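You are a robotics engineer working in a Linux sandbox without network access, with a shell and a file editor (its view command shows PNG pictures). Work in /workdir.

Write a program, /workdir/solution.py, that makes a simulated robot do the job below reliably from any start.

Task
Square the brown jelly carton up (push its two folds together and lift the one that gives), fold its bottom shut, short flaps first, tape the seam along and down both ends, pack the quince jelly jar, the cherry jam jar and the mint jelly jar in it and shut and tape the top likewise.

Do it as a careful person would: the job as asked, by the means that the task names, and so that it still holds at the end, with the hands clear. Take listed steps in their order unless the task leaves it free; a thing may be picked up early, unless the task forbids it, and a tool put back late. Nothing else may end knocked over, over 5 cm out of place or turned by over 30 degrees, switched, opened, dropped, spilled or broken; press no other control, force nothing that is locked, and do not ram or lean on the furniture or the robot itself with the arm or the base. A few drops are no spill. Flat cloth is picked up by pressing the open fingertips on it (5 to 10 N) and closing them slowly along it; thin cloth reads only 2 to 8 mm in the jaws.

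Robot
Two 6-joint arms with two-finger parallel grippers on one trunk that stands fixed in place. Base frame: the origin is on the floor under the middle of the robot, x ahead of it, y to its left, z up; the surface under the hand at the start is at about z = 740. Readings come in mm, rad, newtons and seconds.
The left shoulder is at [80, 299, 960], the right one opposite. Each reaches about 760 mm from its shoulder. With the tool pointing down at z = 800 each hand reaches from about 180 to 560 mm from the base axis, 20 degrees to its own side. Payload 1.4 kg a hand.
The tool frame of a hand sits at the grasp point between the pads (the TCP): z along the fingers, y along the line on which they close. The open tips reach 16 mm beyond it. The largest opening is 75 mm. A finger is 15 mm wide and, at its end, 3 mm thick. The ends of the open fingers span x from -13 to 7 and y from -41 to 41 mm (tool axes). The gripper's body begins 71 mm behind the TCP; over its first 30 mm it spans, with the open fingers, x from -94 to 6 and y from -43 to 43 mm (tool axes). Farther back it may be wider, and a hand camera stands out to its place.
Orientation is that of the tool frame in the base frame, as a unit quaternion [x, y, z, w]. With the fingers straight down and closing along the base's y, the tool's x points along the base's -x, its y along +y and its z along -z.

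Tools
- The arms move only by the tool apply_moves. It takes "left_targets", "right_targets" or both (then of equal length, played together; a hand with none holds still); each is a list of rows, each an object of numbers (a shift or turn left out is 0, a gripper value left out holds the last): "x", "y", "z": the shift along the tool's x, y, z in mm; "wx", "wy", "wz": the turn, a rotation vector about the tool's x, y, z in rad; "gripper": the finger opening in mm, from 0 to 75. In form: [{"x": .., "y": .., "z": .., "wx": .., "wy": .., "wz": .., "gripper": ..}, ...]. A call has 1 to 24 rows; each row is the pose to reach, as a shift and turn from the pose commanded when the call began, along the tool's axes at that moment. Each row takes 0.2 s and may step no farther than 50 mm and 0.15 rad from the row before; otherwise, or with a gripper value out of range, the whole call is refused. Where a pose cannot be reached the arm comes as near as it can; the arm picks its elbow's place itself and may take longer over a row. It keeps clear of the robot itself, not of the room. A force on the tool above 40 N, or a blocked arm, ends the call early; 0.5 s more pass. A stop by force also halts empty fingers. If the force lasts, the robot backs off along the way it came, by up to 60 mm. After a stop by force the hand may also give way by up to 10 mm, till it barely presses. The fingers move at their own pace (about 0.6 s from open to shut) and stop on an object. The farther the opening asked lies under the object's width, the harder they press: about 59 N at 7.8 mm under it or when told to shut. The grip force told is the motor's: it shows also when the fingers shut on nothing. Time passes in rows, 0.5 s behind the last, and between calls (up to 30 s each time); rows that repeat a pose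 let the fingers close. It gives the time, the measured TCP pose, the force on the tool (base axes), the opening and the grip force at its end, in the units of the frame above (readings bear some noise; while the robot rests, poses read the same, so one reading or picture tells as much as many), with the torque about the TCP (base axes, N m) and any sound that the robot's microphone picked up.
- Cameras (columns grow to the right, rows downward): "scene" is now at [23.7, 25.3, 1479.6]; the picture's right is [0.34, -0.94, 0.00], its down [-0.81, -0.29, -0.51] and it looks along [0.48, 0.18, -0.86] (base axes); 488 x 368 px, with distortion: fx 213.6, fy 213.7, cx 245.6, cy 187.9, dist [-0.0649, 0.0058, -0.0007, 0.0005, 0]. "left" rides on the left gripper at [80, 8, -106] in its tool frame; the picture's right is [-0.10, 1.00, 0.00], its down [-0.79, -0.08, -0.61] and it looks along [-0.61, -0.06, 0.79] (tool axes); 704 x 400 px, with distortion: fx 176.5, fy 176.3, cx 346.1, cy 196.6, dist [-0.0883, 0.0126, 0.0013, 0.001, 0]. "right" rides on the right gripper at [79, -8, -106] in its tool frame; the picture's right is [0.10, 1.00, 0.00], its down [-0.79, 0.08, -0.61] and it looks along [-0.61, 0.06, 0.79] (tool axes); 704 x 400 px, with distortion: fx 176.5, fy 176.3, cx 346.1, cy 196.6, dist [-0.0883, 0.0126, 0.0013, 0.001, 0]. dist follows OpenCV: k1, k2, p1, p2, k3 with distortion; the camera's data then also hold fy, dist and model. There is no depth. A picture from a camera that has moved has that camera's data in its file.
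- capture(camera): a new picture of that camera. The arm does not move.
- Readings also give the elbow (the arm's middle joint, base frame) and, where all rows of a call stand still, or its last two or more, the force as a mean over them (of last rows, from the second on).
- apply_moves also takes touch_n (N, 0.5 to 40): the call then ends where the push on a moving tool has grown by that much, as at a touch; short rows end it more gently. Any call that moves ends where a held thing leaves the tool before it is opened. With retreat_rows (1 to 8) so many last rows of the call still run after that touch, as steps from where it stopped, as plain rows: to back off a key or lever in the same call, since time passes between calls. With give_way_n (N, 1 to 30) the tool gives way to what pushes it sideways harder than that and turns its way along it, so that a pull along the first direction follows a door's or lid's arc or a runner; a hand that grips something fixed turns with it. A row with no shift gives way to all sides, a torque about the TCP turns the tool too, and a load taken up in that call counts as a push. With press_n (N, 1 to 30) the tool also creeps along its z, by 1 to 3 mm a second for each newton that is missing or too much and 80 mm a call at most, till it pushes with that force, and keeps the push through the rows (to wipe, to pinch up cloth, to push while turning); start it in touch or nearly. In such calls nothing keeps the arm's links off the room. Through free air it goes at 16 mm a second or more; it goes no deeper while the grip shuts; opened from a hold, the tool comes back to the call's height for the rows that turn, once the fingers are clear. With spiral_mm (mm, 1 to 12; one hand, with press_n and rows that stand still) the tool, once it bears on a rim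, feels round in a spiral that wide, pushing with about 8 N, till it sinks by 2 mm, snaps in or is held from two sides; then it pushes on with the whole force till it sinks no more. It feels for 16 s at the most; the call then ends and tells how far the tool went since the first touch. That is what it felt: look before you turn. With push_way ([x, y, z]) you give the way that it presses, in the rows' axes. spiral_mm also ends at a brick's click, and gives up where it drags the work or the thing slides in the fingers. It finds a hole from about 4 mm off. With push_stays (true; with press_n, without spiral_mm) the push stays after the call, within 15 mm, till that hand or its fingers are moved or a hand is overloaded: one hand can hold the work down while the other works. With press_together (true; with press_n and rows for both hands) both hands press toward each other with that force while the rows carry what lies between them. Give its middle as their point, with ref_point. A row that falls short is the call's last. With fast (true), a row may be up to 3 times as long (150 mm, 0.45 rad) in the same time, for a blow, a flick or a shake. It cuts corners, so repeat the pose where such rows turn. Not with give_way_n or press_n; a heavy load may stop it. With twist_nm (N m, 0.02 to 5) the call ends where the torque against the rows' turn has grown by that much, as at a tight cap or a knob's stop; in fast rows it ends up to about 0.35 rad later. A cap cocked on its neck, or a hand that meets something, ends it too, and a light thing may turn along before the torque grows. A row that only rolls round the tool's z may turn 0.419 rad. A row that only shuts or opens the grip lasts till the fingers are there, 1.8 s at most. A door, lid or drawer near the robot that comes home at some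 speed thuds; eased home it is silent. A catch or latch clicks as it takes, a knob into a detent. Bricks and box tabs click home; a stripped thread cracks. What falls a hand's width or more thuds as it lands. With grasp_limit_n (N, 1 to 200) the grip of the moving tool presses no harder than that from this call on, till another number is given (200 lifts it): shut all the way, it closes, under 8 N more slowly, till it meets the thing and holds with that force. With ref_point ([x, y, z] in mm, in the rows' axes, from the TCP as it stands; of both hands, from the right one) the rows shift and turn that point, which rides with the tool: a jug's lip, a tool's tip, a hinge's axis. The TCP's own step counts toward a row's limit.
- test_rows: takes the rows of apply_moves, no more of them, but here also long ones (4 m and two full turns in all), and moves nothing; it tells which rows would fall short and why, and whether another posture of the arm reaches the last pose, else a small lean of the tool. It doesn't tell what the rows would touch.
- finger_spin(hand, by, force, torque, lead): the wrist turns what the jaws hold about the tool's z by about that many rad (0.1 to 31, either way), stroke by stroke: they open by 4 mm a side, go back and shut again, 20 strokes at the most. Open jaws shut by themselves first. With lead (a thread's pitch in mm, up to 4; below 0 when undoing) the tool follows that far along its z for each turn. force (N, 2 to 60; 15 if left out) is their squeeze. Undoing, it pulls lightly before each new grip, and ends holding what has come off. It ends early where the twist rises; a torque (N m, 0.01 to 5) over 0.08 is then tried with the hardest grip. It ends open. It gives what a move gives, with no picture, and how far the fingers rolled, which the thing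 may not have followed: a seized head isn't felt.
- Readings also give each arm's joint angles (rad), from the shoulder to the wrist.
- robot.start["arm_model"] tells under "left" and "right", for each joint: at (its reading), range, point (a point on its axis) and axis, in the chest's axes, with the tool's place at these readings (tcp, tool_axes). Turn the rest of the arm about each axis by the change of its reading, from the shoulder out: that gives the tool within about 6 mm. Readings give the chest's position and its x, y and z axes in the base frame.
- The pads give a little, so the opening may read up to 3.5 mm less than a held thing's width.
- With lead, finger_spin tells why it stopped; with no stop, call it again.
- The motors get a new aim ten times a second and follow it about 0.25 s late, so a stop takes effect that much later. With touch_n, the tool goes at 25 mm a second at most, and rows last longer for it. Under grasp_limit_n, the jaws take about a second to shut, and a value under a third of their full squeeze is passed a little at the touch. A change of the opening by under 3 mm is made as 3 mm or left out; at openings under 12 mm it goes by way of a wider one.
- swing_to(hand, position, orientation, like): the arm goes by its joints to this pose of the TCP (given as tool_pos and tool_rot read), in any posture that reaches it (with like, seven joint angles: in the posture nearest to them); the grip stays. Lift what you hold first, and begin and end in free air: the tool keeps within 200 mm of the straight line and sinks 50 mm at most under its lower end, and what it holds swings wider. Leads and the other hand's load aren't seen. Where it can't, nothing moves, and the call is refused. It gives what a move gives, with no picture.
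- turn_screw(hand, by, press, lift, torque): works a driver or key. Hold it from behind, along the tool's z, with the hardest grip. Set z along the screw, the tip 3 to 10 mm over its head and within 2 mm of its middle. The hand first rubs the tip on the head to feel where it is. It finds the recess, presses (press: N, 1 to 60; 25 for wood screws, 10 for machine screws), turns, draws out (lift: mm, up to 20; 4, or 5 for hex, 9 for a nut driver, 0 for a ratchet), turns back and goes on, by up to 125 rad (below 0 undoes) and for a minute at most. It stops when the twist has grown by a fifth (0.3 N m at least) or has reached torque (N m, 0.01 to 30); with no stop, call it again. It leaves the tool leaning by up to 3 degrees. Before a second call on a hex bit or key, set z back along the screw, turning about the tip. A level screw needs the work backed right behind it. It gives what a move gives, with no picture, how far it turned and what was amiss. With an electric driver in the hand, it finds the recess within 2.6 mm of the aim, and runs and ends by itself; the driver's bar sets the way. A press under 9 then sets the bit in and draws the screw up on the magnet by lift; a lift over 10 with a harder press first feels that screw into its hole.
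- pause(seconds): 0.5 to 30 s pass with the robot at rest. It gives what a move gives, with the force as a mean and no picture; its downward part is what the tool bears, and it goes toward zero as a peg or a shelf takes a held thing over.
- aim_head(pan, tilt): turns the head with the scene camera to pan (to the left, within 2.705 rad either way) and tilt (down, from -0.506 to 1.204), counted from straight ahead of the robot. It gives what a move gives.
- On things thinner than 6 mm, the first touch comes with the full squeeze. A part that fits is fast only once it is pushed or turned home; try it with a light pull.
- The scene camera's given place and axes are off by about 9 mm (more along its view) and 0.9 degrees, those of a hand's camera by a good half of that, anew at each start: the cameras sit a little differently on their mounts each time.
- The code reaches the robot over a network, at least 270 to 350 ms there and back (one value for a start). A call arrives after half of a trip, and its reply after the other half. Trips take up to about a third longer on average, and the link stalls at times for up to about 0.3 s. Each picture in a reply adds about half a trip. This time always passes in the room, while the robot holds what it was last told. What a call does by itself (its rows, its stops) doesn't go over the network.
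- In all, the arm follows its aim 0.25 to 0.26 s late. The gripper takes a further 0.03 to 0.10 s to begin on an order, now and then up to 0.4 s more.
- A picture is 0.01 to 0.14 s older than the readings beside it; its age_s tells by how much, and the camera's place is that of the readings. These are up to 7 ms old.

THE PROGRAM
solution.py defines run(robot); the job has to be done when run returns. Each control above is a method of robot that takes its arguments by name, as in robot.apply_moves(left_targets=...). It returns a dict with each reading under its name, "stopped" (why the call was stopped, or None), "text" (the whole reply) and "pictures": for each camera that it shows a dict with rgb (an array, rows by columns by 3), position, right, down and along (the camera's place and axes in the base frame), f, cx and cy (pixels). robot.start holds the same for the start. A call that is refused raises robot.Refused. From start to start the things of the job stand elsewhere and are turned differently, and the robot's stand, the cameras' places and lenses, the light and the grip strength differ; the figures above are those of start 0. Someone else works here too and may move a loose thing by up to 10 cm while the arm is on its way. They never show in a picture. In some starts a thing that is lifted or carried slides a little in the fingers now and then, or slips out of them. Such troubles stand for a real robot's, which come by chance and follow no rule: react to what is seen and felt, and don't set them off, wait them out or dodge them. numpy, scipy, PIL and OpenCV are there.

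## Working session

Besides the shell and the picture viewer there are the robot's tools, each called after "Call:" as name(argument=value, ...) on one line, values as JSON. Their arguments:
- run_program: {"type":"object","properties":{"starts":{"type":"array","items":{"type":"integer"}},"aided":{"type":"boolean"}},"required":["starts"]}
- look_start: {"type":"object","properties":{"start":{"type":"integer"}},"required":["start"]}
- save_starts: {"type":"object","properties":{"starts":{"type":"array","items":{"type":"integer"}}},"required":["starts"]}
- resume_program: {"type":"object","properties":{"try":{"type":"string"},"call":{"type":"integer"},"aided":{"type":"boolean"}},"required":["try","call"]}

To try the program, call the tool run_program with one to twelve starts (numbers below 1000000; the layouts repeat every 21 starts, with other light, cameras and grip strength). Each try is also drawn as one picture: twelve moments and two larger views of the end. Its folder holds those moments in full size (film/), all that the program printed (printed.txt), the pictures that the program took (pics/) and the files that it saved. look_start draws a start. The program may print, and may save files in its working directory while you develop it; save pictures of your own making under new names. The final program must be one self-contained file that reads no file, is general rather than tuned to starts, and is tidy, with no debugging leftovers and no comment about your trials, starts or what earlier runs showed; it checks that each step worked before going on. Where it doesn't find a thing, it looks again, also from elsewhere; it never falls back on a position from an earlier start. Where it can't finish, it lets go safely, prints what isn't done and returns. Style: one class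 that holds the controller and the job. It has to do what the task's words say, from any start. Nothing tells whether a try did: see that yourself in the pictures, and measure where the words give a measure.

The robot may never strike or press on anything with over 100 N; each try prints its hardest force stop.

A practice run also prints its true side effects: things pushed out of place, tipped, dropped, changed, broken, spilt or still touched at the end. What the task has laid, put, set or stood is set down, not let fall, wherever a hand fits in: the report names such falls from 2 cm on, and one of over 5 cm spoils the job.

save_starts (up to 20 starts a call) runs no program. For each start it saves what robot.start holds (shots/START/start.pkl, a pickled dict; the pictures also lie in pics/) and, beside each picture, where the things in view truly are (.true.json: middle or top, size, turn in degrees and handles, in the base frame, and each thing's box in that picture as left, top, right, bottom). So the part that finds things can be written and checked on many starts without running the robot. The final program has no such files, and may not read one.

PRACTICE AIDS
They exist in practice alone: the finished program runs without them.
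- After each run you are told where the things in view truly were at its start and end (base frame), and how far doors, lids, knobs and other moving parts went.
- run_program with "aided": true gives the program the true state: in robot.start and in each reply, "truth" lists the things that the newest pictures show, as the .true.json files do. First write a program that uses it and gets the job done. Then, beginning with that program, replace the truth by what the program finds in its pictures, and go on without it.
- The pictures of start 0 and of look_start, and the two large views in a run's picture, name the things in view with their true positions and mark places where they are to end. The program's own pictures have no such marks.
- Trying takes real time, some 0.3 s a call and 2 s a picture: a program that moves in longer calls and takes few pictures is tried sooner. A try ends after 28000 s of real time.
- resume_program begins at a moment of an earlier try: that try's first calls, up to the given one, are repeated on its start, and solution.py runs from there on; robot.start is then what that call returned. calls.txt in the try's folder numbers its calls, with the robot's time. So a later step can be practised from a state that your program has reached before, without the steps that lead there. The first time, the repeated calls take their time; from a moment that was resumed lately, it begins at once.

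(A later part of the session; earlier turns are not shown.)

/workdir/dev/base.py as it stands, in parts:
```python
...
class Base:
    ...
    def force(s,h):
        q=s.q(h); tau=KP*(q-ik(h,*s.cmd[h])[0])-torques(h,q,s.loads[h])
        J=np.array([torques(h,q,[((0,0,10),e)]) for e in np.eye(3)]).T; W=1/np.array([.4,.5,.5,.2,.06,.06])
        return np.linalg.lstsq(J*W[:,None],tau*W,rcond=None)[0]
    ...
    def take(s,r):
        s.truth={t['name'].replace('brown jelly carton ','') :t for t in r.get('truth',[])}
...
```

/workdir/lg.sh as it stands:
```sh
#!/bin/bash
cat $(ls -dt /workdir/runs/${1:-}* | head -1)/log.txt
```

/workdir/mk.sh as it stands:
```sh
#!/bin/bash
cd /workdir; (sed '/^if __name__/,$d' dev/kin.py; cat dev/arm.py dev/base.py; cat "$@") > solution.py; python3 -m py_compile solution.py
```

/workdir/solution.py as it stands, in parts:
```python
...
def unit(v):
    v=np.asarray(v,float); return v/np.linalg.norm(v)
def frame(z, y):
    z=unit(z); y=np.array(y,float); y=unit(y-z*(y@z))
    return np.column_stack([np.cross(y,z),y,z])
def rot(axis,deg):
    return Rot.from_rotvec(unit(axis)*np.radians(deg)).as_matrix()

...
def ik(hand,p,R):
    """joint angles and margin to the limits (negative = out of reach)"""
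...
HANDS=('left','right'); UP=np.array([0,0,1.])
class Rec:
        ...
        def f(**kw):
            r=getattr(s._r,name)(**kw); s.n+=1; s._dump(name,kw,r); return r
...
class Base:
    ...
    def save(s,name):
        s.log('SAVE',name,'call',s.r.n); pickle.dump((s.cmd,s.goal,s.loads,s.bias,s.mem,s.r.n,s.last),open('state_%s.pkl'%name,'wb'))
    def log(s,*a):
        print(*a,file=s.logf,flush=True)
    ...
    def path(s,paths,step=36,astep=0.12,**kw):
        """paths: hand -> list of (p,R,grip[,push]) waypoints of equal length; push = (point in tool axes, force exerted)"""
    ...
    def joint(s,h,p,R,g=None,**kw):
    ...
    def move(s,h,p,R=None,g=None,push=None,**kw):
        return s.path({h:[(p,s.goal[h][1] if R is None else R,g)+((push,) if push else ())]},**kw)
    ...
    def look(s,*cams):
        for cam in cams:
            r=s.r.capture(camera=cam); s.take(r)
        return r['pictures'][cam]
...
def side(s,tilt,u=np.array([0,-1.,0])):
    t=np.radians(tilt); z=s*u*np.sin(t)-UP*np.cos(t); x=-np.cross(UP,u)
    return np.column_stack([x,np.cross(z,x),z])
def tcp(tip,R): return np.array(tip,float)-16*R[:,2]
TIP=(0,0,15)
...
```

View /workdir/tmp/m.png

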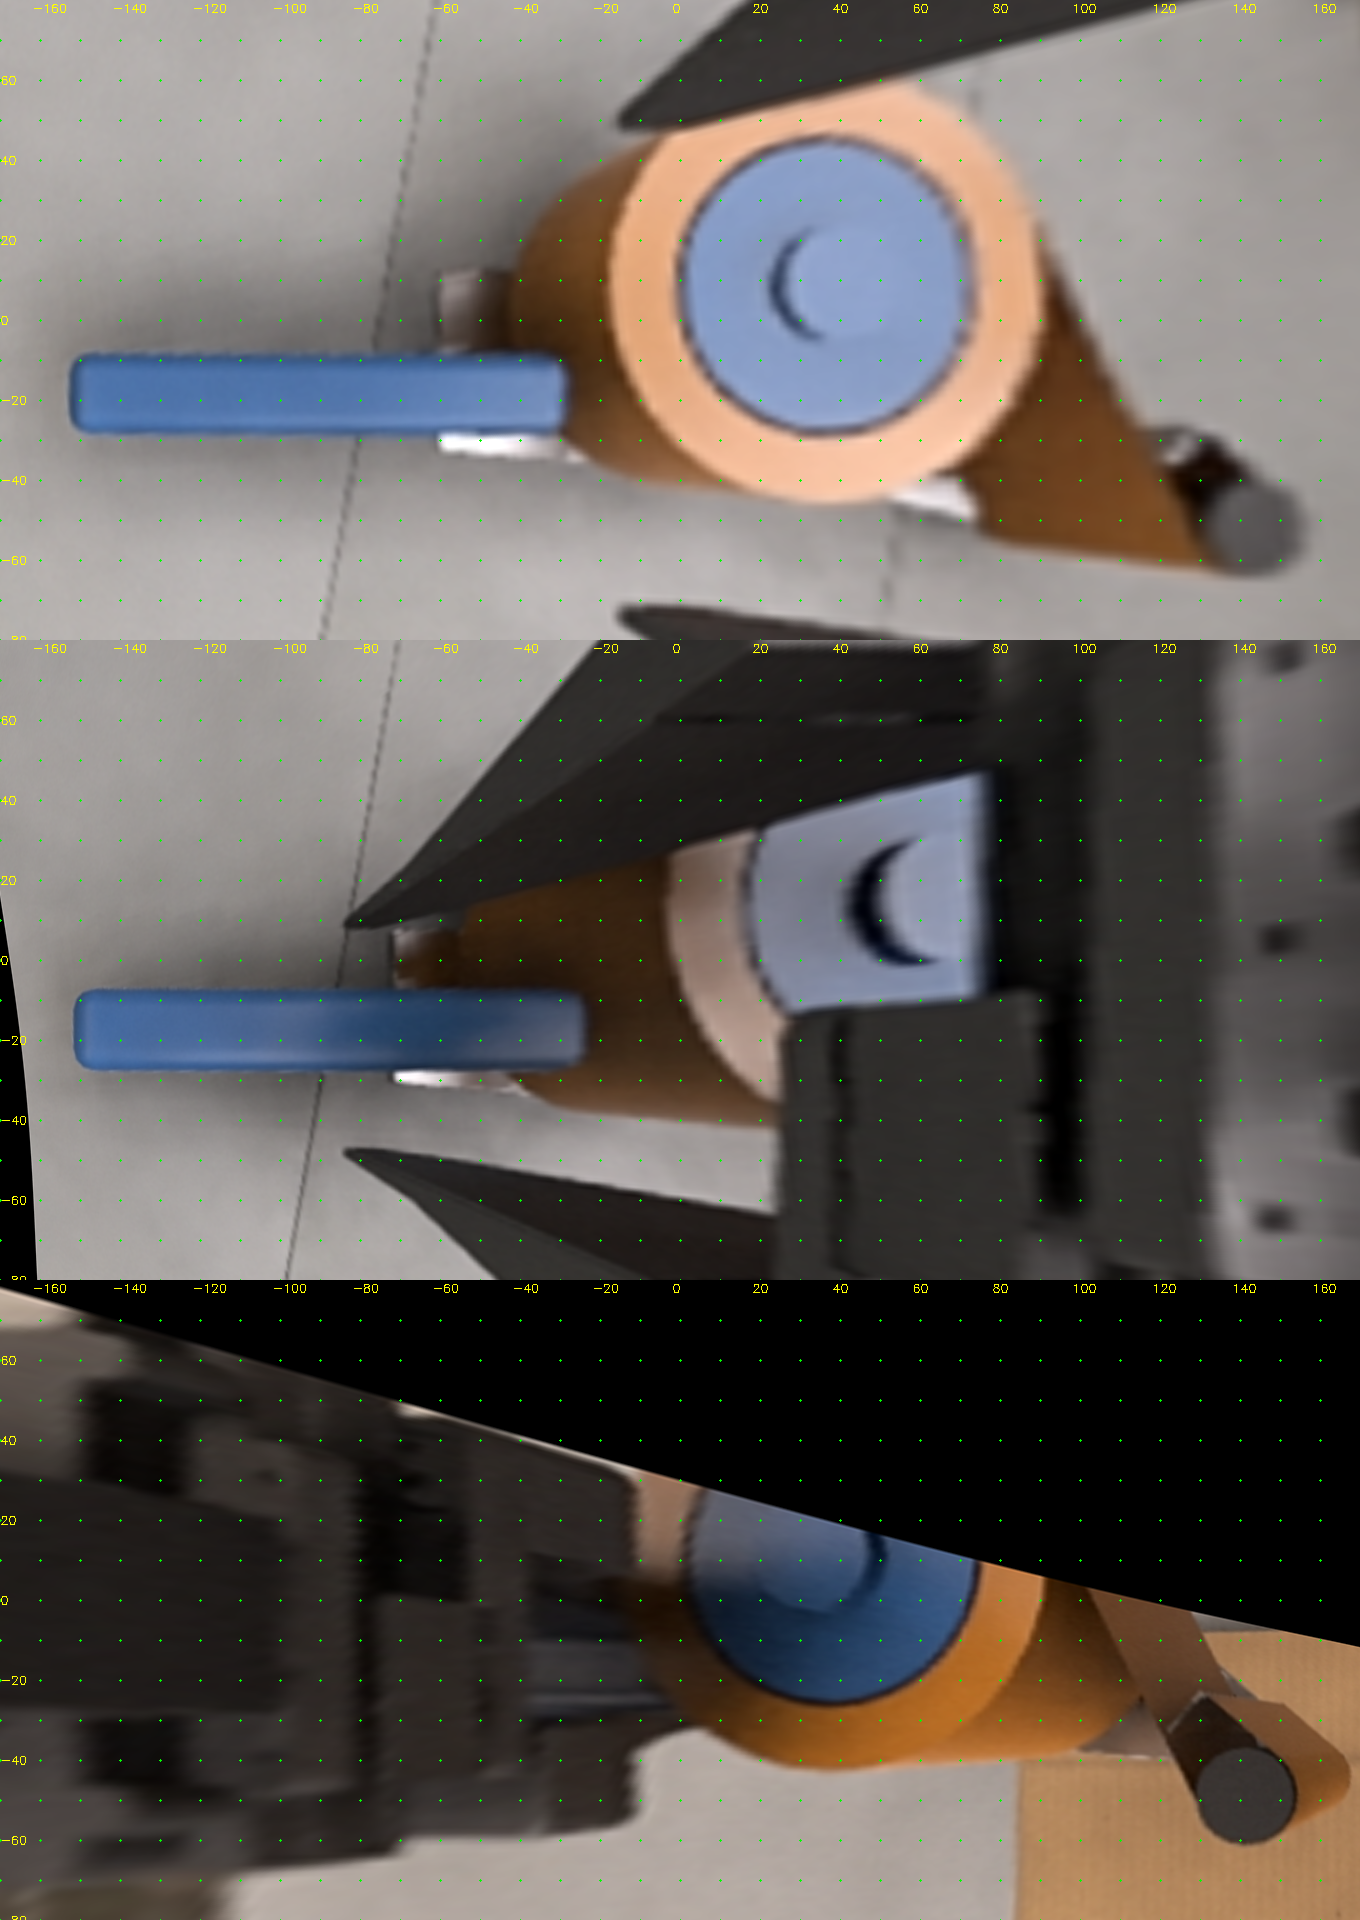

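```bash
cd /workdir && cat > dev/tr.py <<'E'
WALLS=('front','right','back','left')
def true_carton(c):
    """centre, axes (x along the long walls, y to the top, z from front to back), wall angle, flap angles from the truth"""
    T=c.truth; a=[T[k]['now'] if k!='back wall' else 180-T[k]['now'] for k in('left wall','right wall','back wall') if k in T]
    t=np.radians(a[0] if a else c.mem.get('open',90)); e=np.array([np.cos(t),0,np.sin(t)]); X=np.array([1.,0,0]); Y=np.array([0,1.,0])
    mid={'front':-75*e,'right':110*X,'back':75*e,'left':-110*X}; A=[];B=[]
    for k,m in mid.items():
        h=50.5 if k in('front','back') else 46.75
        if k+' wall' in T: A.append(m*1.015); B.append(T[k+' wall']['centre'])
        for e2,sg in(('bottom',-1),('top',1)):
            n='%s %s flap'%(k,e2)
            if n in T: A.append(m+sg*h*Y); B.append(T[n]['pivot'])
    if 'brown jelly carton' in T: A.append(mid['front']); B.append(T['brown jelly carton']['centre'])
    A=np.array(A);B=np.array(B); R=Rot.align_vectors(B-B.mean(0),A-A.mean(0))[0].as_matrix(); o=B.mean(0)-R@A.mean(0)
    c.mem['open']=np.degrees(t)
    c.log('  CARTON',o.round(),'X',R[:,0].round(2),'Y',R[:,1].round(2),'open %.1f'%np.degrees(t),' '.join('%s=%.0f'%(''.join(w[0] for w in k.split()[:2]),v['now']) for k,v in sorted(T.items()) if 'flap' in k))
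    return o,R,np.degrees(t)
E
cat > dev/e7.py <<'E'
def clamp_pose(s,X,line,lean):
    """s=+1: hand pushes along +X"""
    z=unit(s*X+lean); z=unit(z-line*(z@line)); return frame(z,line)
def run(robot):
    c=Base(robot,6,('010','square'))
    u=np.array([0,-1.,0])
    c.move('right',c.goal['right'][0]+[0,-40,60]); c.move('left',c.goal['left'][0]+[0,50,30]); o,C,t=true_carton(c)
    RR=side(-1,25)
    for goal in(100,108,116):
        u=C[:,0]; f=o-75*(u*np.cos(np.radians(t))+UP*np.sin(np.radians(t))); f[2]=743
        at=lambda a,dz=0: tcp(f+90*u+150*(u*np.cos(np.radians(a))+UP*np.sin(np.radians(a)))+(3+dz)*UP,RR)
        c.move('right',at(t,25),RR); c.move('right',at(t,0),push=(TIP,-5*UP))
        c.path({'right':[(at(a),RR,0,(TIP,-5*UP-1.5*u)) for a in np.linspace(t,goal,5)[1:]]}); true_carton(c)
        c.path({'right':[(at(goal-8),RR,0,(TIP,-3*UP)),(at(goal-8,30),RR,0)]}); o,C,t=true_carton(c)
        if t>87: break
    c.look('scene'); c.save('square2')
    # clamp and stand up
    X=C[:,0]; fw=np.array([1.,0,0]); 
    def hands(a,lift,gap,F):
        Q=rot([0,1,0],a); line=Q@UP; m=o+lift*UP
        RR=frame(unit(-X+0.5*(Q@fw)),SG*line); RL=side(1,60)
        return {'left':(tcp(m-(113+gap)*X,RL),RL,0,(TIP,F*X)),'right':(tcp(m+(113+gap)*X,RR),RR,75,(TIP,-F*X))}
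    def go(*W): c.path({h:[w[h] for w in W] for h in HANDS})
    c.move('right',c.goal['right'][0]+[0,-150,40]); w=hands(0,0,40,0)
    c.joint('right',w['right'][0]+[0,0,100],w['right'][1],75); go(w); go(hands(0,0,0,6)); true_carton(c); c.look('scene')
    go(hands(0,90,0,6)); true_carton(c)
    go(*[hands(a,90,0,6) for a in range(15,91,15)]); true_carton(c); c.look('scene')
    go(hands(90,47,0,6)); true_carton(c); go(hands(90,47,40,0)); c.look('scene'); true_carton(c)
    c.save('stood')
SG=1
E
./mk.sh dev/tr.py dev/e7.py; python3 - <<'E'
exec(open('/workdir/solution.py').read())
np.set_printoptions(precision=2,suppress=True)
X=np.array([0,-1.,0]); o=np.array([414,62,818.]); fw=np.array([1.,0,0])
for SG in(1,-1):
  for a in(0,45,90):
    Q=rot([0,1,0],a); RR=frame(unit(-X+0.5*(Q@fw)),SG*Q@UP); print(SG,a,RR[:,0],ik('right',tcp(o+113*X+(a>0)*90*UP,RR),RR))
RL=side(1,60); print(RL[:,0],ik('left',tcp(o-113*X,RL),RL))
E
```

```text
1 0 [-0.89  0.45  0.  ] (array([ 0.21,  1.14,  2.3 , -1.87,  0.67,  1.57]), np.float64(-0.33496606458128086))
1 45 [-0.63  0.45  0.63] (array([ 0.2 ,  0.47,  2.37, -0.7 ,  0.62,  1.82]), np.float64(0.2426266601625482))
1 90 [-0.    0.45  0.89] (array([0.19, 0.51, 2.04, 0.23, 0.5 , 1.97]), np.float64(0.09177469708883756))
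-1 0 [ 0.89 -0.45  0.  ] (array([ 0.43,  1.2 ,  2.52, -2.15,  0.89, -1.57]), np.float64(-0.6151754665336879))
-1 45 [ 0.63 -0.45 -0.63] (array([ 0.38,  0.16,  2.53, -0.65,  0.77, -1.19]), np.float64(0.5232007465362614))
-1 90 [ 0.   -0.45 -0.89] (array([ 0.29,  0.34,  1.95,  0.33,  0.54, -0.98]), np.float64(0.5064341328307088))
[-1. -0.  0.] (array([-0.08,  0.82,  1.67,  0.8 ,  0.53, -0.16]), np.float64(0.4944121205427371))
```

```bash
cd /workdir && python3 - <<'E'
exec(open('/workdir/solution.py').read())
np.set_printoptions(precision=2,suppress=True)
X=np.array([0,-1.,0]); fw=np.array([1.,0,0])
for o in ([414,62,818.],[450,0,818.]):
 for SG in(1,-1):
  for a,z in((30,0),(45,0),(45,90),(90,90),(120,90),(135,90),(135,47)):
    Q=rot([0,1,0],a); RR=frame(unit(-X+0.5*(Q@fw)),SG*Q@UP); print(SG,a,RR[:,0],*ik('right',tcp(o+113*X+z*UP,RR),RR))
E
```

```text
1 30 [-0.77  0.45  0.45] [ 0.21  0.93  2.36 -1.34  0.65  1.74] 0.19824265865331658
1 45 [-0.63  0.45  0.63] [ 0.2   0.85  2.33 -1.03  0.62  1.82] 0.2426266601625482
1 45 [-0.63  0.45  0.63] [ 0.2   0.47  2.37 -0.7   0.62  1.82] 0.2426266601625482
1 90 [-0.    0.45  0.89] [0.19 0.51 2.04 0.23 0.5  1.97] 0.09177469708883756
1 120 [0.45 0.45 0.77] [0.17 0.69 1.74 0.88 0.4  1.96] 0.09423802780233625
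1 135 [0.63 0.45 0.63] [0.17 0.81 1.58 1.22 0.36 1.92] 0.14142799508661286
1 135 [0.63 0.45 0.63] [0.17 0.91 1.59 1.1  0.36 1.92] 0.14142799508661286
-1 30 [ 0.77 -0.45 -0.45] [ 0.4   0.75  2.63 -1.5   0.83 -1.3 ] 0.031899634766522356
-1 45 [ 0.63 -0.45 -0.63] [ 0.38  0.57  2.57 -1.1   0.77 -1.19] 0.4345122086343227
-1 45 [ 0.63 -0.45 -0.63] [ 0.38  0.16  2.53 -0.65  0.77 -1.19] 0.5232007465362614
-1 90 [ 0.   -0.45 -0.89] [ 0.29  0.34  1.95  0.33  0.54 -0.98] 0.5064341328307088
-1 120 [-0.45 -0.45 -0.77] [ 0.25  0.68  1.44  1.01  0.4  -0.98] 0.36272837629051946
-1 135 [-0.63 -0.45 -0.63] [ 0.24  0.91  1.13  1.4   0.34 -1.05] 0.13550085066111617
-1 135 [-0.63 -0.45 -0.63] [ 0.24  0.97  1.2   1.27  0.34 -1.05] 0.2614839303141059
1 30 [-0.77  0.45  0.45] [ 0.01  0.92  2.23 -1.06  0.47  1.58] 0.4391349251980118
1 45 [-0.63  0.45  0.63] [ 0.01  0.85  2.17 -0.68  0.47  1.59] 0.43709243171894585
1 45 [-0.63  0.45  0.63] [ 0.01  0.53  2.2  -0.38  0.47  1.59] 0.43709243171894585
1 90 [-0.    0.45  0.89] [0.01 0.66 1.76 0.7  0.46 1.6 ] 0.42876737551061817
1 120 [0.45 0.45 0.77] [0.01 0.88 1.42 1.35 0.46 1.59] 0.18877883962716302
1 135 [0.63 0.45 0.63] [0.01 1.01 1.25 1.65 0.46 1.59] -0.11745617089894211
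1 135 [0.63 0.45 0.63] [0.01 1.1  1.25 1.55 0.46 1.59] -0.01868259766737701
-1 30 [ 0.77 -0.45 -0.45] [ 0.15  0.72  2.56 -1.3   0.6  -1.44] 0.23772729622581124
-1 45 [ 0.63 -0.45 -0.63] [ 0.14  0.56  2.47 -0.84  0.57 -1.38] 0.5380078821221427
-1 45 [ 0.63 -0.45 -0.63] [ 0.14  0.2   2.42 -0.42  0.57 -1.38] 0.5380078821221427
-1 90 [ 0.   -0.45 -0.89] [ 0.11  0.48  1.71  0.73  0.48 -1.32] 0.44099173625783405
-1 120 [-0.45 -0.45 -0.77] [ 0.1   0.91  1.06  1.51  0.42 -1.37] 0.026674434572466987
-1 135 [-0.63 -0.45 -0.63] [ 0.09  1.24  0.55  1.99  0.4  -1.4 ] -0.4538913457689464
-1 135 [-0.63 -0.45 -0.63] [ 0.09  1.26  0.68  1.84  0.4  -1.4 ] -0.3051296607253322
```

```bash
cd /workdir && sed -i 's/Q=rot(\[0,1,0\],a); line/Q=rot([0,1,0],a+38); line/' dev/e7.py && ./mk.sh dev/tr.py dev/e7.py
```

```text
(no output)
```

Call:
resume_program(try="010_start6", call=57, aided=true)

```text
start 6: the program ran to its end; ended at 139 s after 26 calls; force stops 2, the hardest at 40 N; side effects: none; picture: runs/012_start6/film.png
truly, at the start (base frame, mm): quince jelly jar middle [517.0, 249.0, 776.0], turned 7.0 degrees; brown jelly carton inside top [435.0, 36.0, 818.0], turned -104.0 degrees; cherry jam jar middle [635.0, -6.0, 776.0], turned -33.0 degrees; mint jelly jar middle [336.0, -267.0, 776.0], turned -78.0 degrees; brown jelly carton back bottom flap middle [356.0, -99.0, 751.0], turned to 0.0 degrees (shut 90.0, open 0.0); brown jelly carton left bottom flap middle [404.0, 80.0, 748.0], turned to 0.0 degrees (shut 90.0, open 0.0); brown jelly carton back wall middle [442.0, -121.0, 751.0], turned to 178.0 degrees (shut 90.0, open 0.0); brown jelly carton front bottom flap middle [392.0, 46.0, 742.0], turned to 0.0 degrees (shut 90.0, open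 0.0); brown jelly carton left wall middle [487.0, 59.0, 748.0], turned to 2.0 degrees (shut 90.0, open 0.0); brown jelly carton back top flap middle [528.0, -142.0, 751.0], turned to 0.0 degrees (shut 90.0, open 0.0); brown jelly carton left top flap middle [569.0, 38.0, 748.0], turned to 0.0 degrees (shut 90.0, open 0.0); blue tape gun middle [539.0, -406.0, 769.0], turned 10.0 degrees
truly, at the end (base frame, mm): brown jelly carton middle [421.0, 122.0, 742.0], turned -94.0 degrees; quince jelly jar middle [300.0, 559.0, 776.0], turned 7.0 degrees; brown jelly carton inside top [376.0, 125.0, 818.0], turned -94.0 degrees; mint jelly jar middle [273.0, -598.0, 776.0], turned -79.0 degrees; brown jelly carton left wall middle [424.0, 161.0, 769.0], turned to 17.9 degrees (shut 90.0, open 0.0); brown jelly carton right wall middle [409.0, -60.0, 765.0], turned to 17.9 degrees (shut 90.0, open 0.0); brown jelly carton left bottom flap middle [339.0, 167.0, 769.0], turned to -0.0 degrees (shut 90.0, open 0.0); brown jelly carton left top flap middle [508.0, 155.0, 769.0], turned to -0.0 degrees (shut 90.0, open 0.0); brown jelly carton back wall middle [411.0, -20.0, 792.0], turned to 162.1 degrees (shut 90.0, open 0.0); brown jelly carton right top flap middle [493.0, -65.0, 765.0], turned to -0.0 degrees (shut 90.0, open 0.0); brown jelly carton front bottom flap middle [332.0, 128.0, 742.0], turned to 0.1 degrees (shut 90.0, open 0.0); brown jelly carton right bottom flap middle [324.0, -54.0, 765.0], turned to -0.0 degrees (shut 90.0, open 0.0); brown jelly carton back top flap middle [500.0, -26.0, 792.0], turned to 0.0 degrees (shut 90.0, open 0.0); brown jelly carton back bottom flap middle [323.0, -14.0, 792.0], turned to 0.0 degrees (shut 90.0, open 0.0); blue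 tape gun middle [539.0, -406.0, 769.0], turned 10.0 degrees
truly, parts that move: brown jelly carton back bottom flap turns from 90 (shut) to 0 (open) degrees: 0 at the start, 0 to 0 on the way, 0 at the end; brown jelly carton left bottom flap turns from 90 (shut) to 0 (open) degrees: 0 at the start, 0 to 0 on the way, -0 at the end; brown jelly carton back wall turns from 90 (shut) to 0 (open) degrees: 178 at the start, 82.4 to 178 on the way, 162.1 at the end; brown jelly carton front bottom flap turns from 90 (shut) to 0 (open) degrees: 0 at the start, 0 to 0.1 on the way, 0.1 at the end; brown jelly carton left wall turns from 90 (shut) to 0 (open) degrees: 2 at the start, 2 to 97.6 on the way, 17.9 at the end; brown jelly carton back top flap turns from 90 (shut) to 0 (open) degrees: 0 at the start, 0 to 0 on the way, 0 at the end; brown jelly carton left top flap turns from 90 (shut) to 0 (open) degrees: 0 at the start, 0 to 0 on the way, -0 at the end; brown jelly carton right wall turns from 90 (shut) to 0 (open) degrees: 2 at the start, 2 to 97.6 on the way, 17.9 at the end
```

```bash
cd /workdir; ./lg.sh; ./v.py L 3 1.2 '*'
```

```text
#58 r [ 408 -121  939] err [0 1 0] [2 1 0] F [ 3  0 -2] [-1  1  1] g 0.0
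#59 l [408 239 781] err [ 0 -1 -4] [0 0 0] F [ 1 -1 -2] [ 0 -1 -1] g 0.0
  CARTON [412.  17. 793.] X [-0.01 -1.   -0.  ] Y [ 1.   -0.01  0.  ] open 41.0 bb=0 bt=0 fb=0 lb=0 lt=-0 rb=-0 rt=-0
#60 r [ 411 -136  883] err [ 1 -1  2] [0 0 0] F [3 1 0] [0 0 1] g 0.0
#61 r [ 411 -136  858] err [ -5  -7 -12] [-2  1  0] F [5 0 1] [0 0 1] g 0.0
#62 r [412   3 908] err [ -4  -4 -17] [-2  1  1] F [-7 -4 -1] [0 0 1] g 0.0
  CARTON [411.  17. 785.] X [-0.02 -1.   -0.  ] Y [ 1.   -0.02  0.  ] open 33.2 bb=0 bt=0 fb=0 lb=0 lt=-0 rb=-0 rt=-0
#63 r [412 -18 940] err [-2  0 -3] [0 0 0] F [-2  0 -2] [ 0  1 -1] g 0.0
  CARTON [411.  17. 785.] X [-0.02 -1.   -0.  ] Y [ 1.   -0.02  0.  ] open 33.2 bb=0 bt=0 fb=0 lb=0 lt=-0 rb=-0 rt=-0
#64 r [ 408 -142  867] err [ 0 -2 -1] [0 1 0] F [1 0 0] [0 0 0] g 0.0
#65 r [ 408 -142  842] err [ -2  -9 -11] [-2  1  0] F [0 0 1] [ 0 -1  2] g 0.0
#66 r [412  29 903] err [ -3  -5 -17] [-2  1  0] F [-7 -4 -1] [0 0 1] g 0.0
  CARTON [411.  17. 778.] X [-0.03 -1.   -0.01] Y [ 1.   -0.03  0.01] open 26.6 bb=0 bt=0 fb=0 lb=0 lt=-0 rb=-0 rt=-0
#67 r [411   9 938] err [-2  0 -3] [0 0 0] F [7 4 1] [ 0  1 -1] g 0.0
  CARTON [411.  17. 778.] X [-0.03 -1.   -0.01] Y [ 1.   -0.03  0.01] open 26.6 bb=0 bt=0 fb=0 lb=0 lt=-0 rb=-0 rt=-0
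#68 r [ 407 -147  851] err [ 0 -1 -1] [0 1 0] F [0 1 1] [0 0 0] g 0.0
#69 r [ 407 -147  826] err [ -5  -6 -12] [-2  1  1] F [-1 -1  1] [0 0 1] g 0.0
#70 r [413  53 895] err [ -3  -7 -20] [-2  1  0] F [-4 -3  0] [0 0 1] g 0.0
  CARTON [412.  20. 774.] X [-0.05 -1.   -0.01] Y [ 1.   -0.05  0.01] open 23.7 bb=0 bt=0 fb=0 lb=0 lt=-0 rb=-0 rt=-0
#71 r [412  33 933] err [ 1 -1 -5] [0 0 0] F [6 4 1] [ 0  1 -1] g 0.0
  CARTON [412.  20. 774.] X [-0.05 -1.   -0.01] Y [ 1.   -0.05  0.01] open 23.7 bb=0 bt=0 fb=0 lb=0 lt=-0 rb=-0 rt=-0
SAVE square2 call 72
#73 r [ 412 -117  973] err [ 2 -2 -4] [0 1 0] F [4 1 1] [ 0  1 -1] g 0.0
#74 r [ 398 -147  877] err [ 2 -1 -1] [0 0 0] F [-4  1  3] [0 0 0] g 74.9
#75 l [420 187 783] err [-2 17 -2] [3 0 0] F [ 0  0 -1] [-3 10  2] g 0.0
#75 r [ 398 -147  777] err [-2 -2 53] [ 2 -3  2] F [ 1  0 -1] [ 1 -3 13] g 74.9
   !! stopped in row 3 (right hand): the force on the tool passed its limit at 40 N (the readings are from after the stop); the commanded pose is now the measured one ['stops so far: 1, the hardest at 40 N', 'stopped in row 3 (right hand): the force on the tool passed its limit at 40 N (the readings are from after the stop); the commanded pose is now the measured one']
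#76 l [418 147 783] err [-1 31  4] [0 1 0] F [-1  1  1] [-7 25 10] g 0.0
#76 r [ 400 -107  778] err [  0 -29  52] [ 3 -6  2] F [0 0 0] [-15 -39   9] g 74.9
   !! stopped in row 2 (right hand): the force on the tool passed its limit at 40 N (the readings are from after the stop); the commanded pose is now the measured one ['stops so far: 2, the hardest at 40 N', 'stopped in row 2 (right hand): the force on the tool passed its limit at 40 N (the readings are from after the stop); the commanded pose is now the measured one']
  CARTON [415.  32. 766.] X [-0.04 -1.   -0.05] Y [ 1.   -0.04  0.01] open 15.4 bb=0 bt=0 fb=0 lb=-0 lt=-0 rb=-0
#78 l [418 147 873] err [ -4 -16   5] [-3  1 -1] F [3 0 0] [ 1 -2 -1] g 0.0
#78 r [ 400 -107  868] err [-3  8 -4] [0 1 2] F [ 0 -2  1] [ 0  0 -1] g 74.9
   !! None ['stops so far: 2, the hardest at 40 N']
  CARTON [417.  46. 768.] X [-0.07 -1.   -0.  ] Y [ 1.   -0.07  0.01] open 18.3 bb=0 bt=0 fb=0 lb=-0 lt=-0 rb=-0
#79 l [418 147 873] err [ -4 -15   4] [-3  1 -1] F [ 1  1 -2] [ 1 -2 -1] g 0.0
#79 r [ 410 -107  869] err [-1 10 -1] [0 0 1] F [-3  1  0] [ 6  4 -4] g 74.9
   !! None ['stops so far: 2, the hardest at 40 N']
  CARTON [417.  46. 768.] X [-0.07 -1.   -0.  ] Y [ 1.   -0.07  0.01] open 18.3 bb=0 bt=0 fb=0 lb=-0 lt=-0 rb=-0
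#81 l [418 147 830] err [ -3 -16  10] [-3  1 -1] F [0 0 1] [ 1 -1  0] g 0.0
#81 r [ 410 -107  826] err [0 9 0] [0 1 0] F [-1  0  2] [ 6  4 -4] g 74.9
   !! None ['stops so far: 2, the hardest at 40 N']
  CARTON [416.  47. 771.] X [-0.07 -0.99 -0.13] Y [ 1.   -0.07  0.01] open 17.6 bb=0 bt=0 fb=0 lb=-0 lt=-0 rb=-0
#82 l [420 187 830] err [2 0 0] [0 0 0] F [-1 -1  0] [1 0 0] g 0.0
#82 r [ 408 -147  826] err [3 1 0] [ 0  0 -1] F [-2  2  3] [ 4  3 -3] g 74.9
   !! None ['stops so far: 2, the hardest at 40 N']
  CARTON [416.  51. 767.] X [-0.07 -1.   -0.  ] Y [ 1.   -0.07  0.01] open 17.9 bb=0 bt=0 fb=0 lb=-0 lt=-0 rb=-0
SAVE stood call 83
/workdir/runs/012_start6 5 (884, 1758, 3)
```

View /workdir/tmp/m.png

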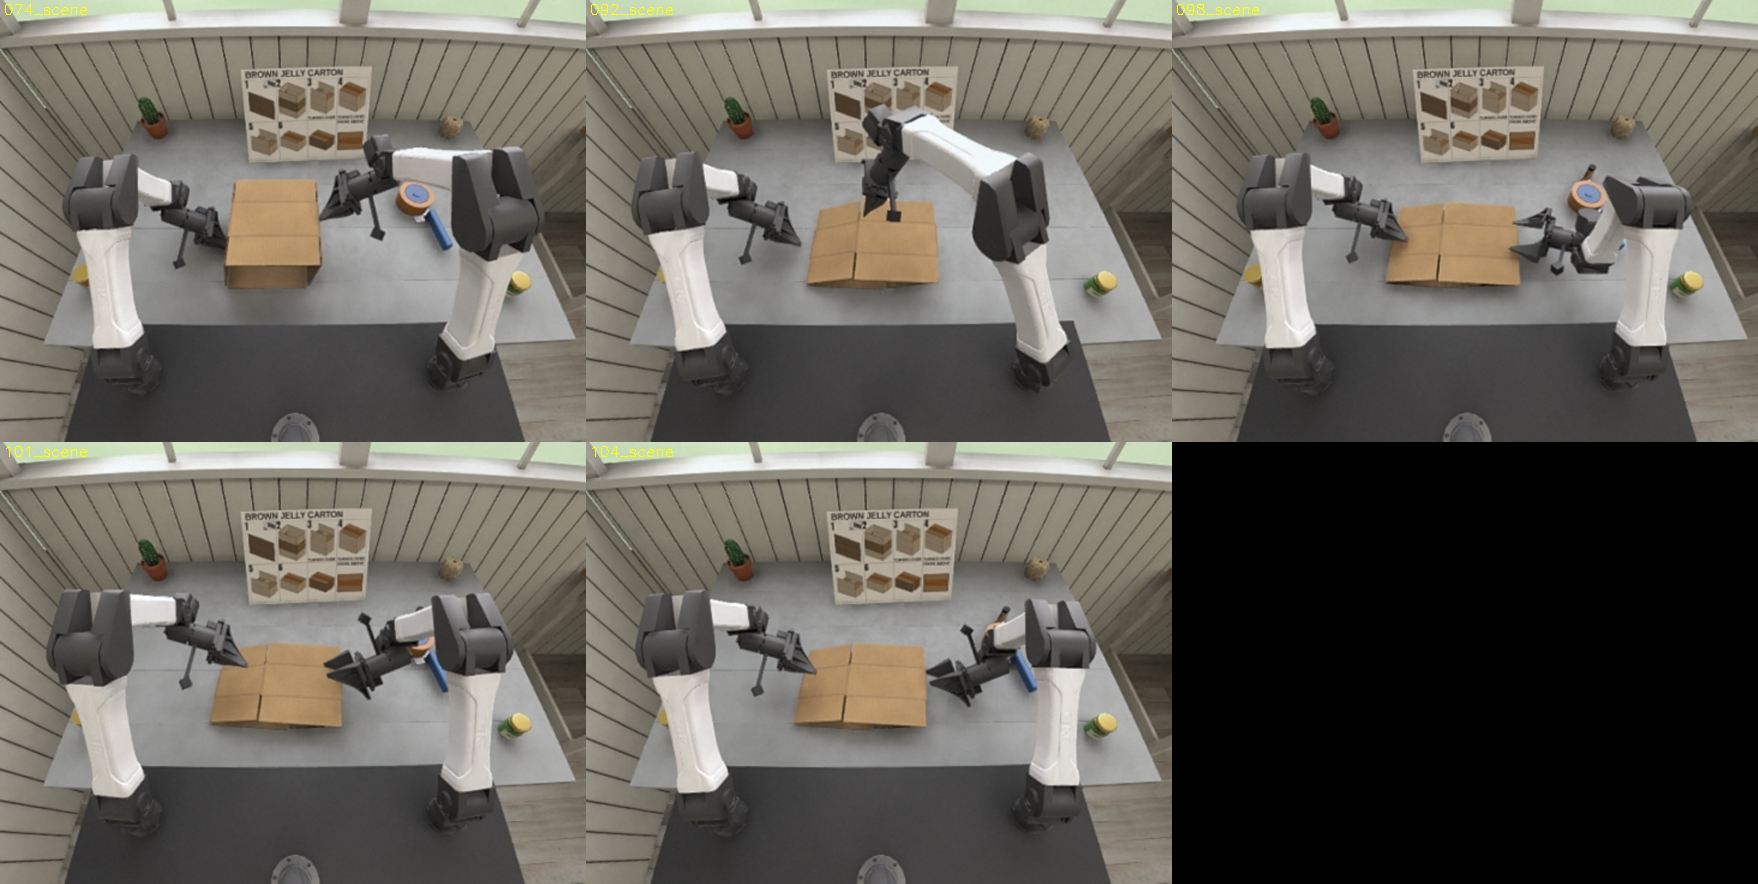

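```bash
cd /workdir && cat > dev/e8.py <<'E'
def run(robot):
    c=Base(robot,6,('010','square')); c.quiet=True
    o,C,t=true_carton(c); u=np.array([0,-1.,0]); f=np.array([414,74,743.])
    RL=side(1,60)
    def at(a,out=0,r=125):
        t=np.radians(a); e=u*np.cos(t)+UP*np.sin(t); n=u*np.sin(t)-UP*np.cos(t); R=side(-1,np.interp(a,[90,150],[55,15]))
        return (tcp(f+110*u+r*e+(3+out)*n,R),R,0)
    def arc(a,b,out=0):
        c.path({'right':[at(x,out) for x in np.linspace(a,b,int(abs(a-b)/8)+2)]}); return true_carton(c)
    def rest():
        c.last=c.r.pause(seconds=1); c.take(c.last); c.log('  F',c.force('right').round(1)); return true_carton(c)
    c.path({'right':[at(60,25,150),at(45,20)],'left':[(tcp(f-116*u+3*UP,RL),RL,0)]*2}); rest()
    for goal in(90,115):
        c.log('goal',goal); arc(45,goal,-3); rest(); arc(goal,45,12); rest()
    for goal in(135,155,172):
        c.log('goal',goal)
        c.move('left',tcp(f-116*u+3*UP,RL)); o,C,t=arc(45,115,-3); c.move('left',tcp(f-300*u+30*UP,RL))
        o,C,t=arc(115,goal,-3); rest(); f=o-75*(u*np.cos(np.radians(t))+UP*np.sin(np.radians(t))); f[2]=743; c.log('f',f)
        c.look('scene'); arc(goal,45,12); o,C,t=rest()
        if t>100: break
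    c.last=c.r.pause(seconds=20); rest(); c.look('scene')
    c.save('over')
E
./mk.sh dev/tr.py dev/e8.py
```

```text
(no output)
```

Call:
resume_program(try="010_start6", call=57, aided=true)

```text
start 6: the program ran to its end; ended at 194 s after 37 calls; force stops 1, the hardest at 40 N; side effects: none; picture: runs/013_start6/film.png
truly, at the start (base frame, mm): quince jelly jar middle [517.0, 249.0, 776.0], turned 7.0 degrees; brown jelly carton inside top [435.0, 36.0, 818.0], turned -104.0 degrees; cherry jam jar middle [635.0, -6.0, 776.0], turned -33.0 degrees; mint jelly jar middle [336.0, -267.0, 776.0], turned -78.0 degrees; brown jelly carton back bottom flap middle [356.0, -99.0, 751.0], turned to 0.0 degrees (shut 90.0, open 0.0); brown jelly carton left bottom flap middle [404.0, 80.0, 748.0], turned to 0.0 degrees (shut 90.0, open 0.0); brown jelly carton back wall middle [442.0, -121.0, 751.0], turned to 178.0 degrees (shut 90.0, open 0.0); brown jelly carton front bottom flap middle [392.0, 46.0, 742.0], turned to 0.0 degrees (shut 90.0, open 0.0); brown jelly carton left wall middle [487.0, 59.0, 748.0], turned to 2.0 degrees (shut 90.0, open 0.0); brown jelly carton back top flap middle [528.0, -142.0, 751.0], turned to 0.0 degrees (shut 90.0, open 0.0); brown jelly carton left top flap middle [569.0, 38.0, 748.0], turned to 0.0 degrees (shut 90.0, open 0.0); blue tape gun middle [539.0, -406.0, 769.0], turned 10.0 degrees
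truly, at the end (base frame, mm): brown jelly carton middle [423.0, 270.0, 742.0], turned -94.0 degrees; brown jelly carton inside top [379.0, 273.0, 818.0], turned -94.0 degrees; mint jelly jar middle [273.0, -598.0, 776.0], turned -79.0 degrees; brown jelly carton left wall middle [430.0, 370.0, 818.0], turned to 81.3 degrees (shut 90.0, open 0.0); brown jelly carton left top flap middle [515.0, 364.0, 818.0], turned to -0.0 degrees (shut 90.0, open 0.0); brown jelly carton right wall middle [414.0, 147.0, 818.0], turned to 81.3 degrees (shut 90.0, open 0.0); brown jelly carton right top flap middle [499.0, 141.0, 817.0], turned to 0.2 degrees (shut 90.0, open 0.0); brown jelly carton left bottom flap middle [346.0, 376.0, 818.0], turned to 0.0 degrees (shut 90.0, open 0.0); brown jelly carton right bottom flap middle [329.0, 153.0, 817.0], turned to -0.0 degrees (shut 90.0, open 0.0); brown jelly carton front bottom flap middle [335.0, 276.0, 742.0], turned to 0.4 degrees (shut 90.0, open 0.0); brown jelly carton back wall middle [421.0, 247.0, 894.0], turned to 98.7 degrees (shut 90.0, open 0.0); brown jelly carton back top flap middle [510.0, 241.0, 894.0], turned to 0.0 degrees (shut 90.0, open 0.0); brown jelly carton back bottom flap middle [333.0, 254.0, 894.0], turned to 0.0 degrees (shut 90.0, open 0.0); carton leaflet middle [861.0, -48.0, 873.0], turned -87.0 degrees
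truly, parts that move: brown jelly carton back bottom flap turns from 90 (shut) to 0 (open) degrees: 0 at the start, 0 to 0 on the way, 0 at the end; brown jelly carton left bottom flap turns from 90 (shut) to 0 (open) degrees: 0 at the start, 0 to 0 on the way, 0 at the end; brown jelly carton back wall turns from 90 (shut) to 0 (open) degrees: 178 at the start, 48.4 to 178 on the way, 98.7 at the end; brown jelly carton front bottom flap turns from 90 (shut) to 0 (open) degrees: 0 at the start, 0 to 0.4 on the way, 0.4 at the end; brown jelly carton left wall turns from 90 (shut) to 0 (open) degrees: 2 at the start, 2 to 131.6 on the way, 81.3 at the end; brown jelly carton back top flap turns from 90 (shut) to 0 (open) degrees: 0 at the start, 0 to 0 on the way, 0 at the end; brown jelly carton left top flap turns from 90 (shut) to 0 (open) degrees: 0 at the start, 0 to 0 on the way, -0 at the end; brown jelly carton right wall turns from 90 (shut) to 0 (open) degrees: 80.6 at the start, 34.4 to 131.6 on the way, 81.3 at the end
```

```bash
cd /workdir; ./lg.sh | cut -c1-110; ./v.py L 3 1.0 '*'
```

```text
  CARTON [414.  61. 819.] X [ 0.01 -1.   -0.01] Y [1.   0.01 0.  ] open 80.6 bb=0 bt=0 fb=0 lb=0 lt=-0 rb=-0 r
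  F [-1.4 -6.1  4.4]
  CARTON [420.  23. 786.] X [ 0.   -1.   -0.01] Y [1.   0.   0.01] open 34.4 bb=0 bt=0 fb=0 lb=0 lt=-0 rb=-0 r
goal 90
  CARTON [420.  83. 819.] X [ 0.   -1.   -0.01] Y [1. 0. 0.] open 86.1 bb=0 bt=0 fb=0 lb=0 lt=-0 rb=-0 rt=-0
  F [-1.  -2.1  6.7]
  CARTON [420.  83. 819.] X [ 0.   -1.   -0.01] Y [1. 0. 0.] open 86.1 bb=0 bt=0 fb=0 lb=0 lt=-0 rb=-0 rt=-0
  CARTON [420.  30. 791.] X [ 0. -1. -0.] Y [1. 0. 0.] open 38.9 bb=0 bt=0 fb=0 lb=0 lt=-0 rb=-0 rt=-0
  F [-1.2 -4.4  5.5]
  CARTON [420.  30. 791.] X [ 0. -1. -0.] Y [1. 0. 0.] open 38.5 bb=0 bt=0 fb=0 lb=0 lt=-0 rb=-0 rt=-0
goal 115
  CARTON [420. 114. 815.] X [ 0.01 -1.   -0.01] Y [1.   0.01 0.  ] open 111.2 bb=0 bt=0 fb=0 lb=0 lt=-0 rb=-0 
  F [-1.   0.3  7. ]
  CARTON [420. 114. 815.] X [ 0.01 -1.   -0.01] Y [1.   0.01 0.  ] open 111.3 bb=0 bt=0 fb=0 lb=0 lt=-0 rb=-0 
  CARTON [420.  30. 792.] X [ 0.01 -1.   -0.  ] Y [1.   0.01 0.  ] open 39.4 bb=0 bt=0 fb=0 lb=0 lt=-0 rb=-0 r
  F [-1.3 -4.2  6. ]
  CARTON [420.  30. 791.] X [ 0.01 -1.   -0.  ] Y [1.   0.01 0.  ] open 39.0 bb=0 bt=0 fb=0 lb=0 lt=-0 rb=-0 r
goal 135
  CARTON [419. 115. 815.] X [ 0.01 -1.   -0.01] Y [1.   0.01 0.  ] open 111.9 bb=0 bt=0 fb=0 lb=0 lt=-0 rb=-0 
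LIMIT left [414. 388. 781.] [-0.5   1.34  0.88  1.65  0.76 -0.92] -0.11
  CARTON [419. 133. 800.] X [ 0.02 -1.    0.  ] Y [1.   0.02 0.  ] open 131.5 bb=0 bt=0 fb=0 lb=0 lt=-0 rb=-0 
  F [0.2 2.6 5.2]
  CARTON [419. 133. 800.] X [ 0.01 -1.    0.  ] Y [1.   0.01 0.  ] open 131.6 bb=0 bt=0 fb=0 lb=0 lt=-0 rb=-0 
f [419.13245487  83.69383161 743.        ]
  CARTON [420.  39. 805.] X [ 0.01 -1.   -0.05] Y [1.   0.01 0.  ] open 51.2 bb=0 bt=0 fb=0 lb=0 lt=-0 rb=-0 r
  F [-0.8 -1.9  2.7]
  CARTON [420.  43. 808.] X [-0.01 -0.98 -0.2 ] Y [ 1.   -0.01  0.  ] open 46.0 bb=0 bt=0 fb=0 lb=0 lt=-0 rb=-
goal 155
  CARTON [421. 117. 814.] X [-0.   -1.   -0.01] Y [ 1. -0.  0.] open 113.2 bb=0 bt=0 fb=0 lb=0 lt=-0 rb=-0 rt=
LIMIT left [419. 367. 776.] [-0.46  1.31  0.97  1.55  0.73 -0.87] -0.02
LIMIT left [419. 398. 781.] [-0.51  1.41  0.74  1.73  0.77 -0.94] -0.19
  CARTON [423. 202. 815.] X [-0. -1.  0.] Y [ 1. -0.  0.] open 109.7 bb=0 bt=0 fb=0 lb=0 lt=-0 rb=-0 rt=-0
  F [-0.4 -1.1  2.7]
  CARTON [423. 202. 815.] X [-0. -1.  0.] Y [ 1. -0.  0.] open 109.6 bb=0 bt=0 fb=0 lb=0 lt=-0 rb=-0 rt=-0
f [422.78943708 176.73410497 743.        ]
LIMIT right [422. 141. 820.] [0.77 1.39 0.24 1.3  1.36 0.82] -0.2
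LIMIT right [423. 170. 825.] [0.8  1.39 0.24 1.29 1.36 0.85] -0.42
LIMIT right [423. 159. 839.] [0.79 1.36 0.24 1.29 1.34 0.84] -0.31
LIMIT right [423. 146. 851.] [0.75 1.34 0.24 1.25 1.26 0.82] -0.1
  CARTON [422. 238. 818.] X [ 0.02 -1.   -0.  ] Y [1.   0.02 0.  ] open 81.3 bb=0 bt=0 fb=0 lb=0 lt=-0 rb=-0 r
  F [ 0.2  0.7 -0.3]
  CARTON [422. 238. 818.] X [ 0.02 -1.   -0.  ] Y [1.   0.02 0.  ] open 81.3 bb=0 bt=0 fb=0 lb=0 lt=-0 rb=-0 r
goal 172
LIMIT left [420. 367. 772.] [-0.46  1.32  0.95  1.55  0.73 -0.87] -0.02
  CARTON [422. 211. 814.] X [-0. -1. -0.] Y [ 1. -0.  0.] open 112.6 bb=0 bt=0 fb=0 lb=0 lt=-0 rb=-0 rt=0
LIMIT left [423. 368. 763.] [-0.45  1.36  0.91  1.55  0.73 -0.87] -0.02
LIMIT left [423. 399. 768.] [-0.51  1.47  0.66  1.74  0.77 -0.93] -0.2
LIMIT left [423. 429. 772.] [-0.57  1.67  0.24  2.01  0.8  -0.99] -0.47
LIMIT left [423. 460. 776.] [-0.62  1.66  0.24  2.05  0.84 -1.04] -0.52
LIMIT left [423. 491. 781.] [-0.66  1.65  0.24  2.09  0.87 -1.09] -0.56
   !! stopped in row 6 (left hand): the force on the tool passed its limit at 40 N (the readings are from afte
LIMIT right [423. 151. 844.] [0.75 1.36 0.24 1.21 1.24 0.83] -0.06
LIMIT right [423. 162. 832.] [0.78 1.38 0.24 1.25 1.31 0.84] -0.25
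LIMIT right [423. 172. 820.] [0.81 1.4  0.24 1.28 1.36 0.85] -0.42
LIMIT right [423. 178. 806.] [0.82 1.42 0.24 1.25 1.36 0.86] -0.45
LIMIT right [423. 183. 791.] [0.82 1.45 0.24 1.22 1.37 0.87] -0.47
LIMIT right [423. 186. 776.] [0.82 1.48 0.24 1.2  1.37 0.87] -0.47
   !! None ['stops so far: 1, the hardest at 40 N']
  CARTON [428. 277. 818.] X [-0.05 -1.   -0.  ] Y [ 1.   -0.05  0.  ] open 98.2 bb=0 bt=0 fb=0 lb=0 lt=-0 rb=-
  F [0.3 0.4 2.3]
  CARTON [428. 277. 818.] X [-0.05 -1.   -0.  ] Y [ 1.   -0.05  0.  ] open 97.9 bb=0 bt=0 fb=0 lb=0 lt=-0 rb=-
f [427.82309099 266.73040683 743.        ]
LIMIT right [424. 216. 781.] [0.85 1.47 0.24 1.2  1.37 0.9 ] -0.7
LIMIT right [426. 245. 786.] [0.88 1.47 0.24 1.2  1.38 0.93] -0.94
LIMIT right [428. 274. 791.] [0.91 1.46 0.24 1.2  1.38 0.96] -1.18
LIMIT right [428. 269. 807.] [0.9  1.44 0.24 1.22 1.38 0.95] -1.16
LIMIT right [428. 261. 823.] [0.89 1.41 0.24 1.25 1.38 0.94] -1.12
LIMIT right [428. 251. 837.] [0.88 1.39 0.24 1.26 1.36 0.93] -1.02
LIMIT right [428. 237. 849.] [0.85 1.37 0.24 1.21 1.3  0.92] -0.78
LIMIT right [428. 223. 860.] [0.82 1.36 0.24 1.15 1.23 0.91] -0.53
LIMIT right [428. 206. 868.] [0.79 1.35 0.24 1.1  1.16 0.9 ] -0.27
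LIMIT right [428. 189. 874.] [0.75 1.35 0.24 1.03 1.08 0.9 ] -0.02
   !! None ['stops so far: 1, the hardest at 40 N']
  CARTON [422. 259. 818.] X [-0.07 -1.   -0.  ] Y [ 1.   -0.07  0.  ] open 81.3 bb=0 bt=0 fb=0 lb=0 lt=-0 rb=-
  F [-0.  -1.3  1.2]
  CARTON [422. 259. 818.] X [-0.07 -1.   -0.  ] Y [ 1.   -0.07  0.  ] open 81.3 bb=0 bt=0 fb=0 lb=0 lt=-0 rb=-
  F [-0.1 -1.5  1.3]
  CARTON [422. 259. 818.] X [-0.07 -1.   -0.  ] Y [ 1.   -0.07  0.  ] open 81.3 bb=0 bt=0 fb=0 lb=0 lt=-0 rb=-
SAVE over call 94
/workdir/runs/013_start6 5 (736, 1464, 3)
```

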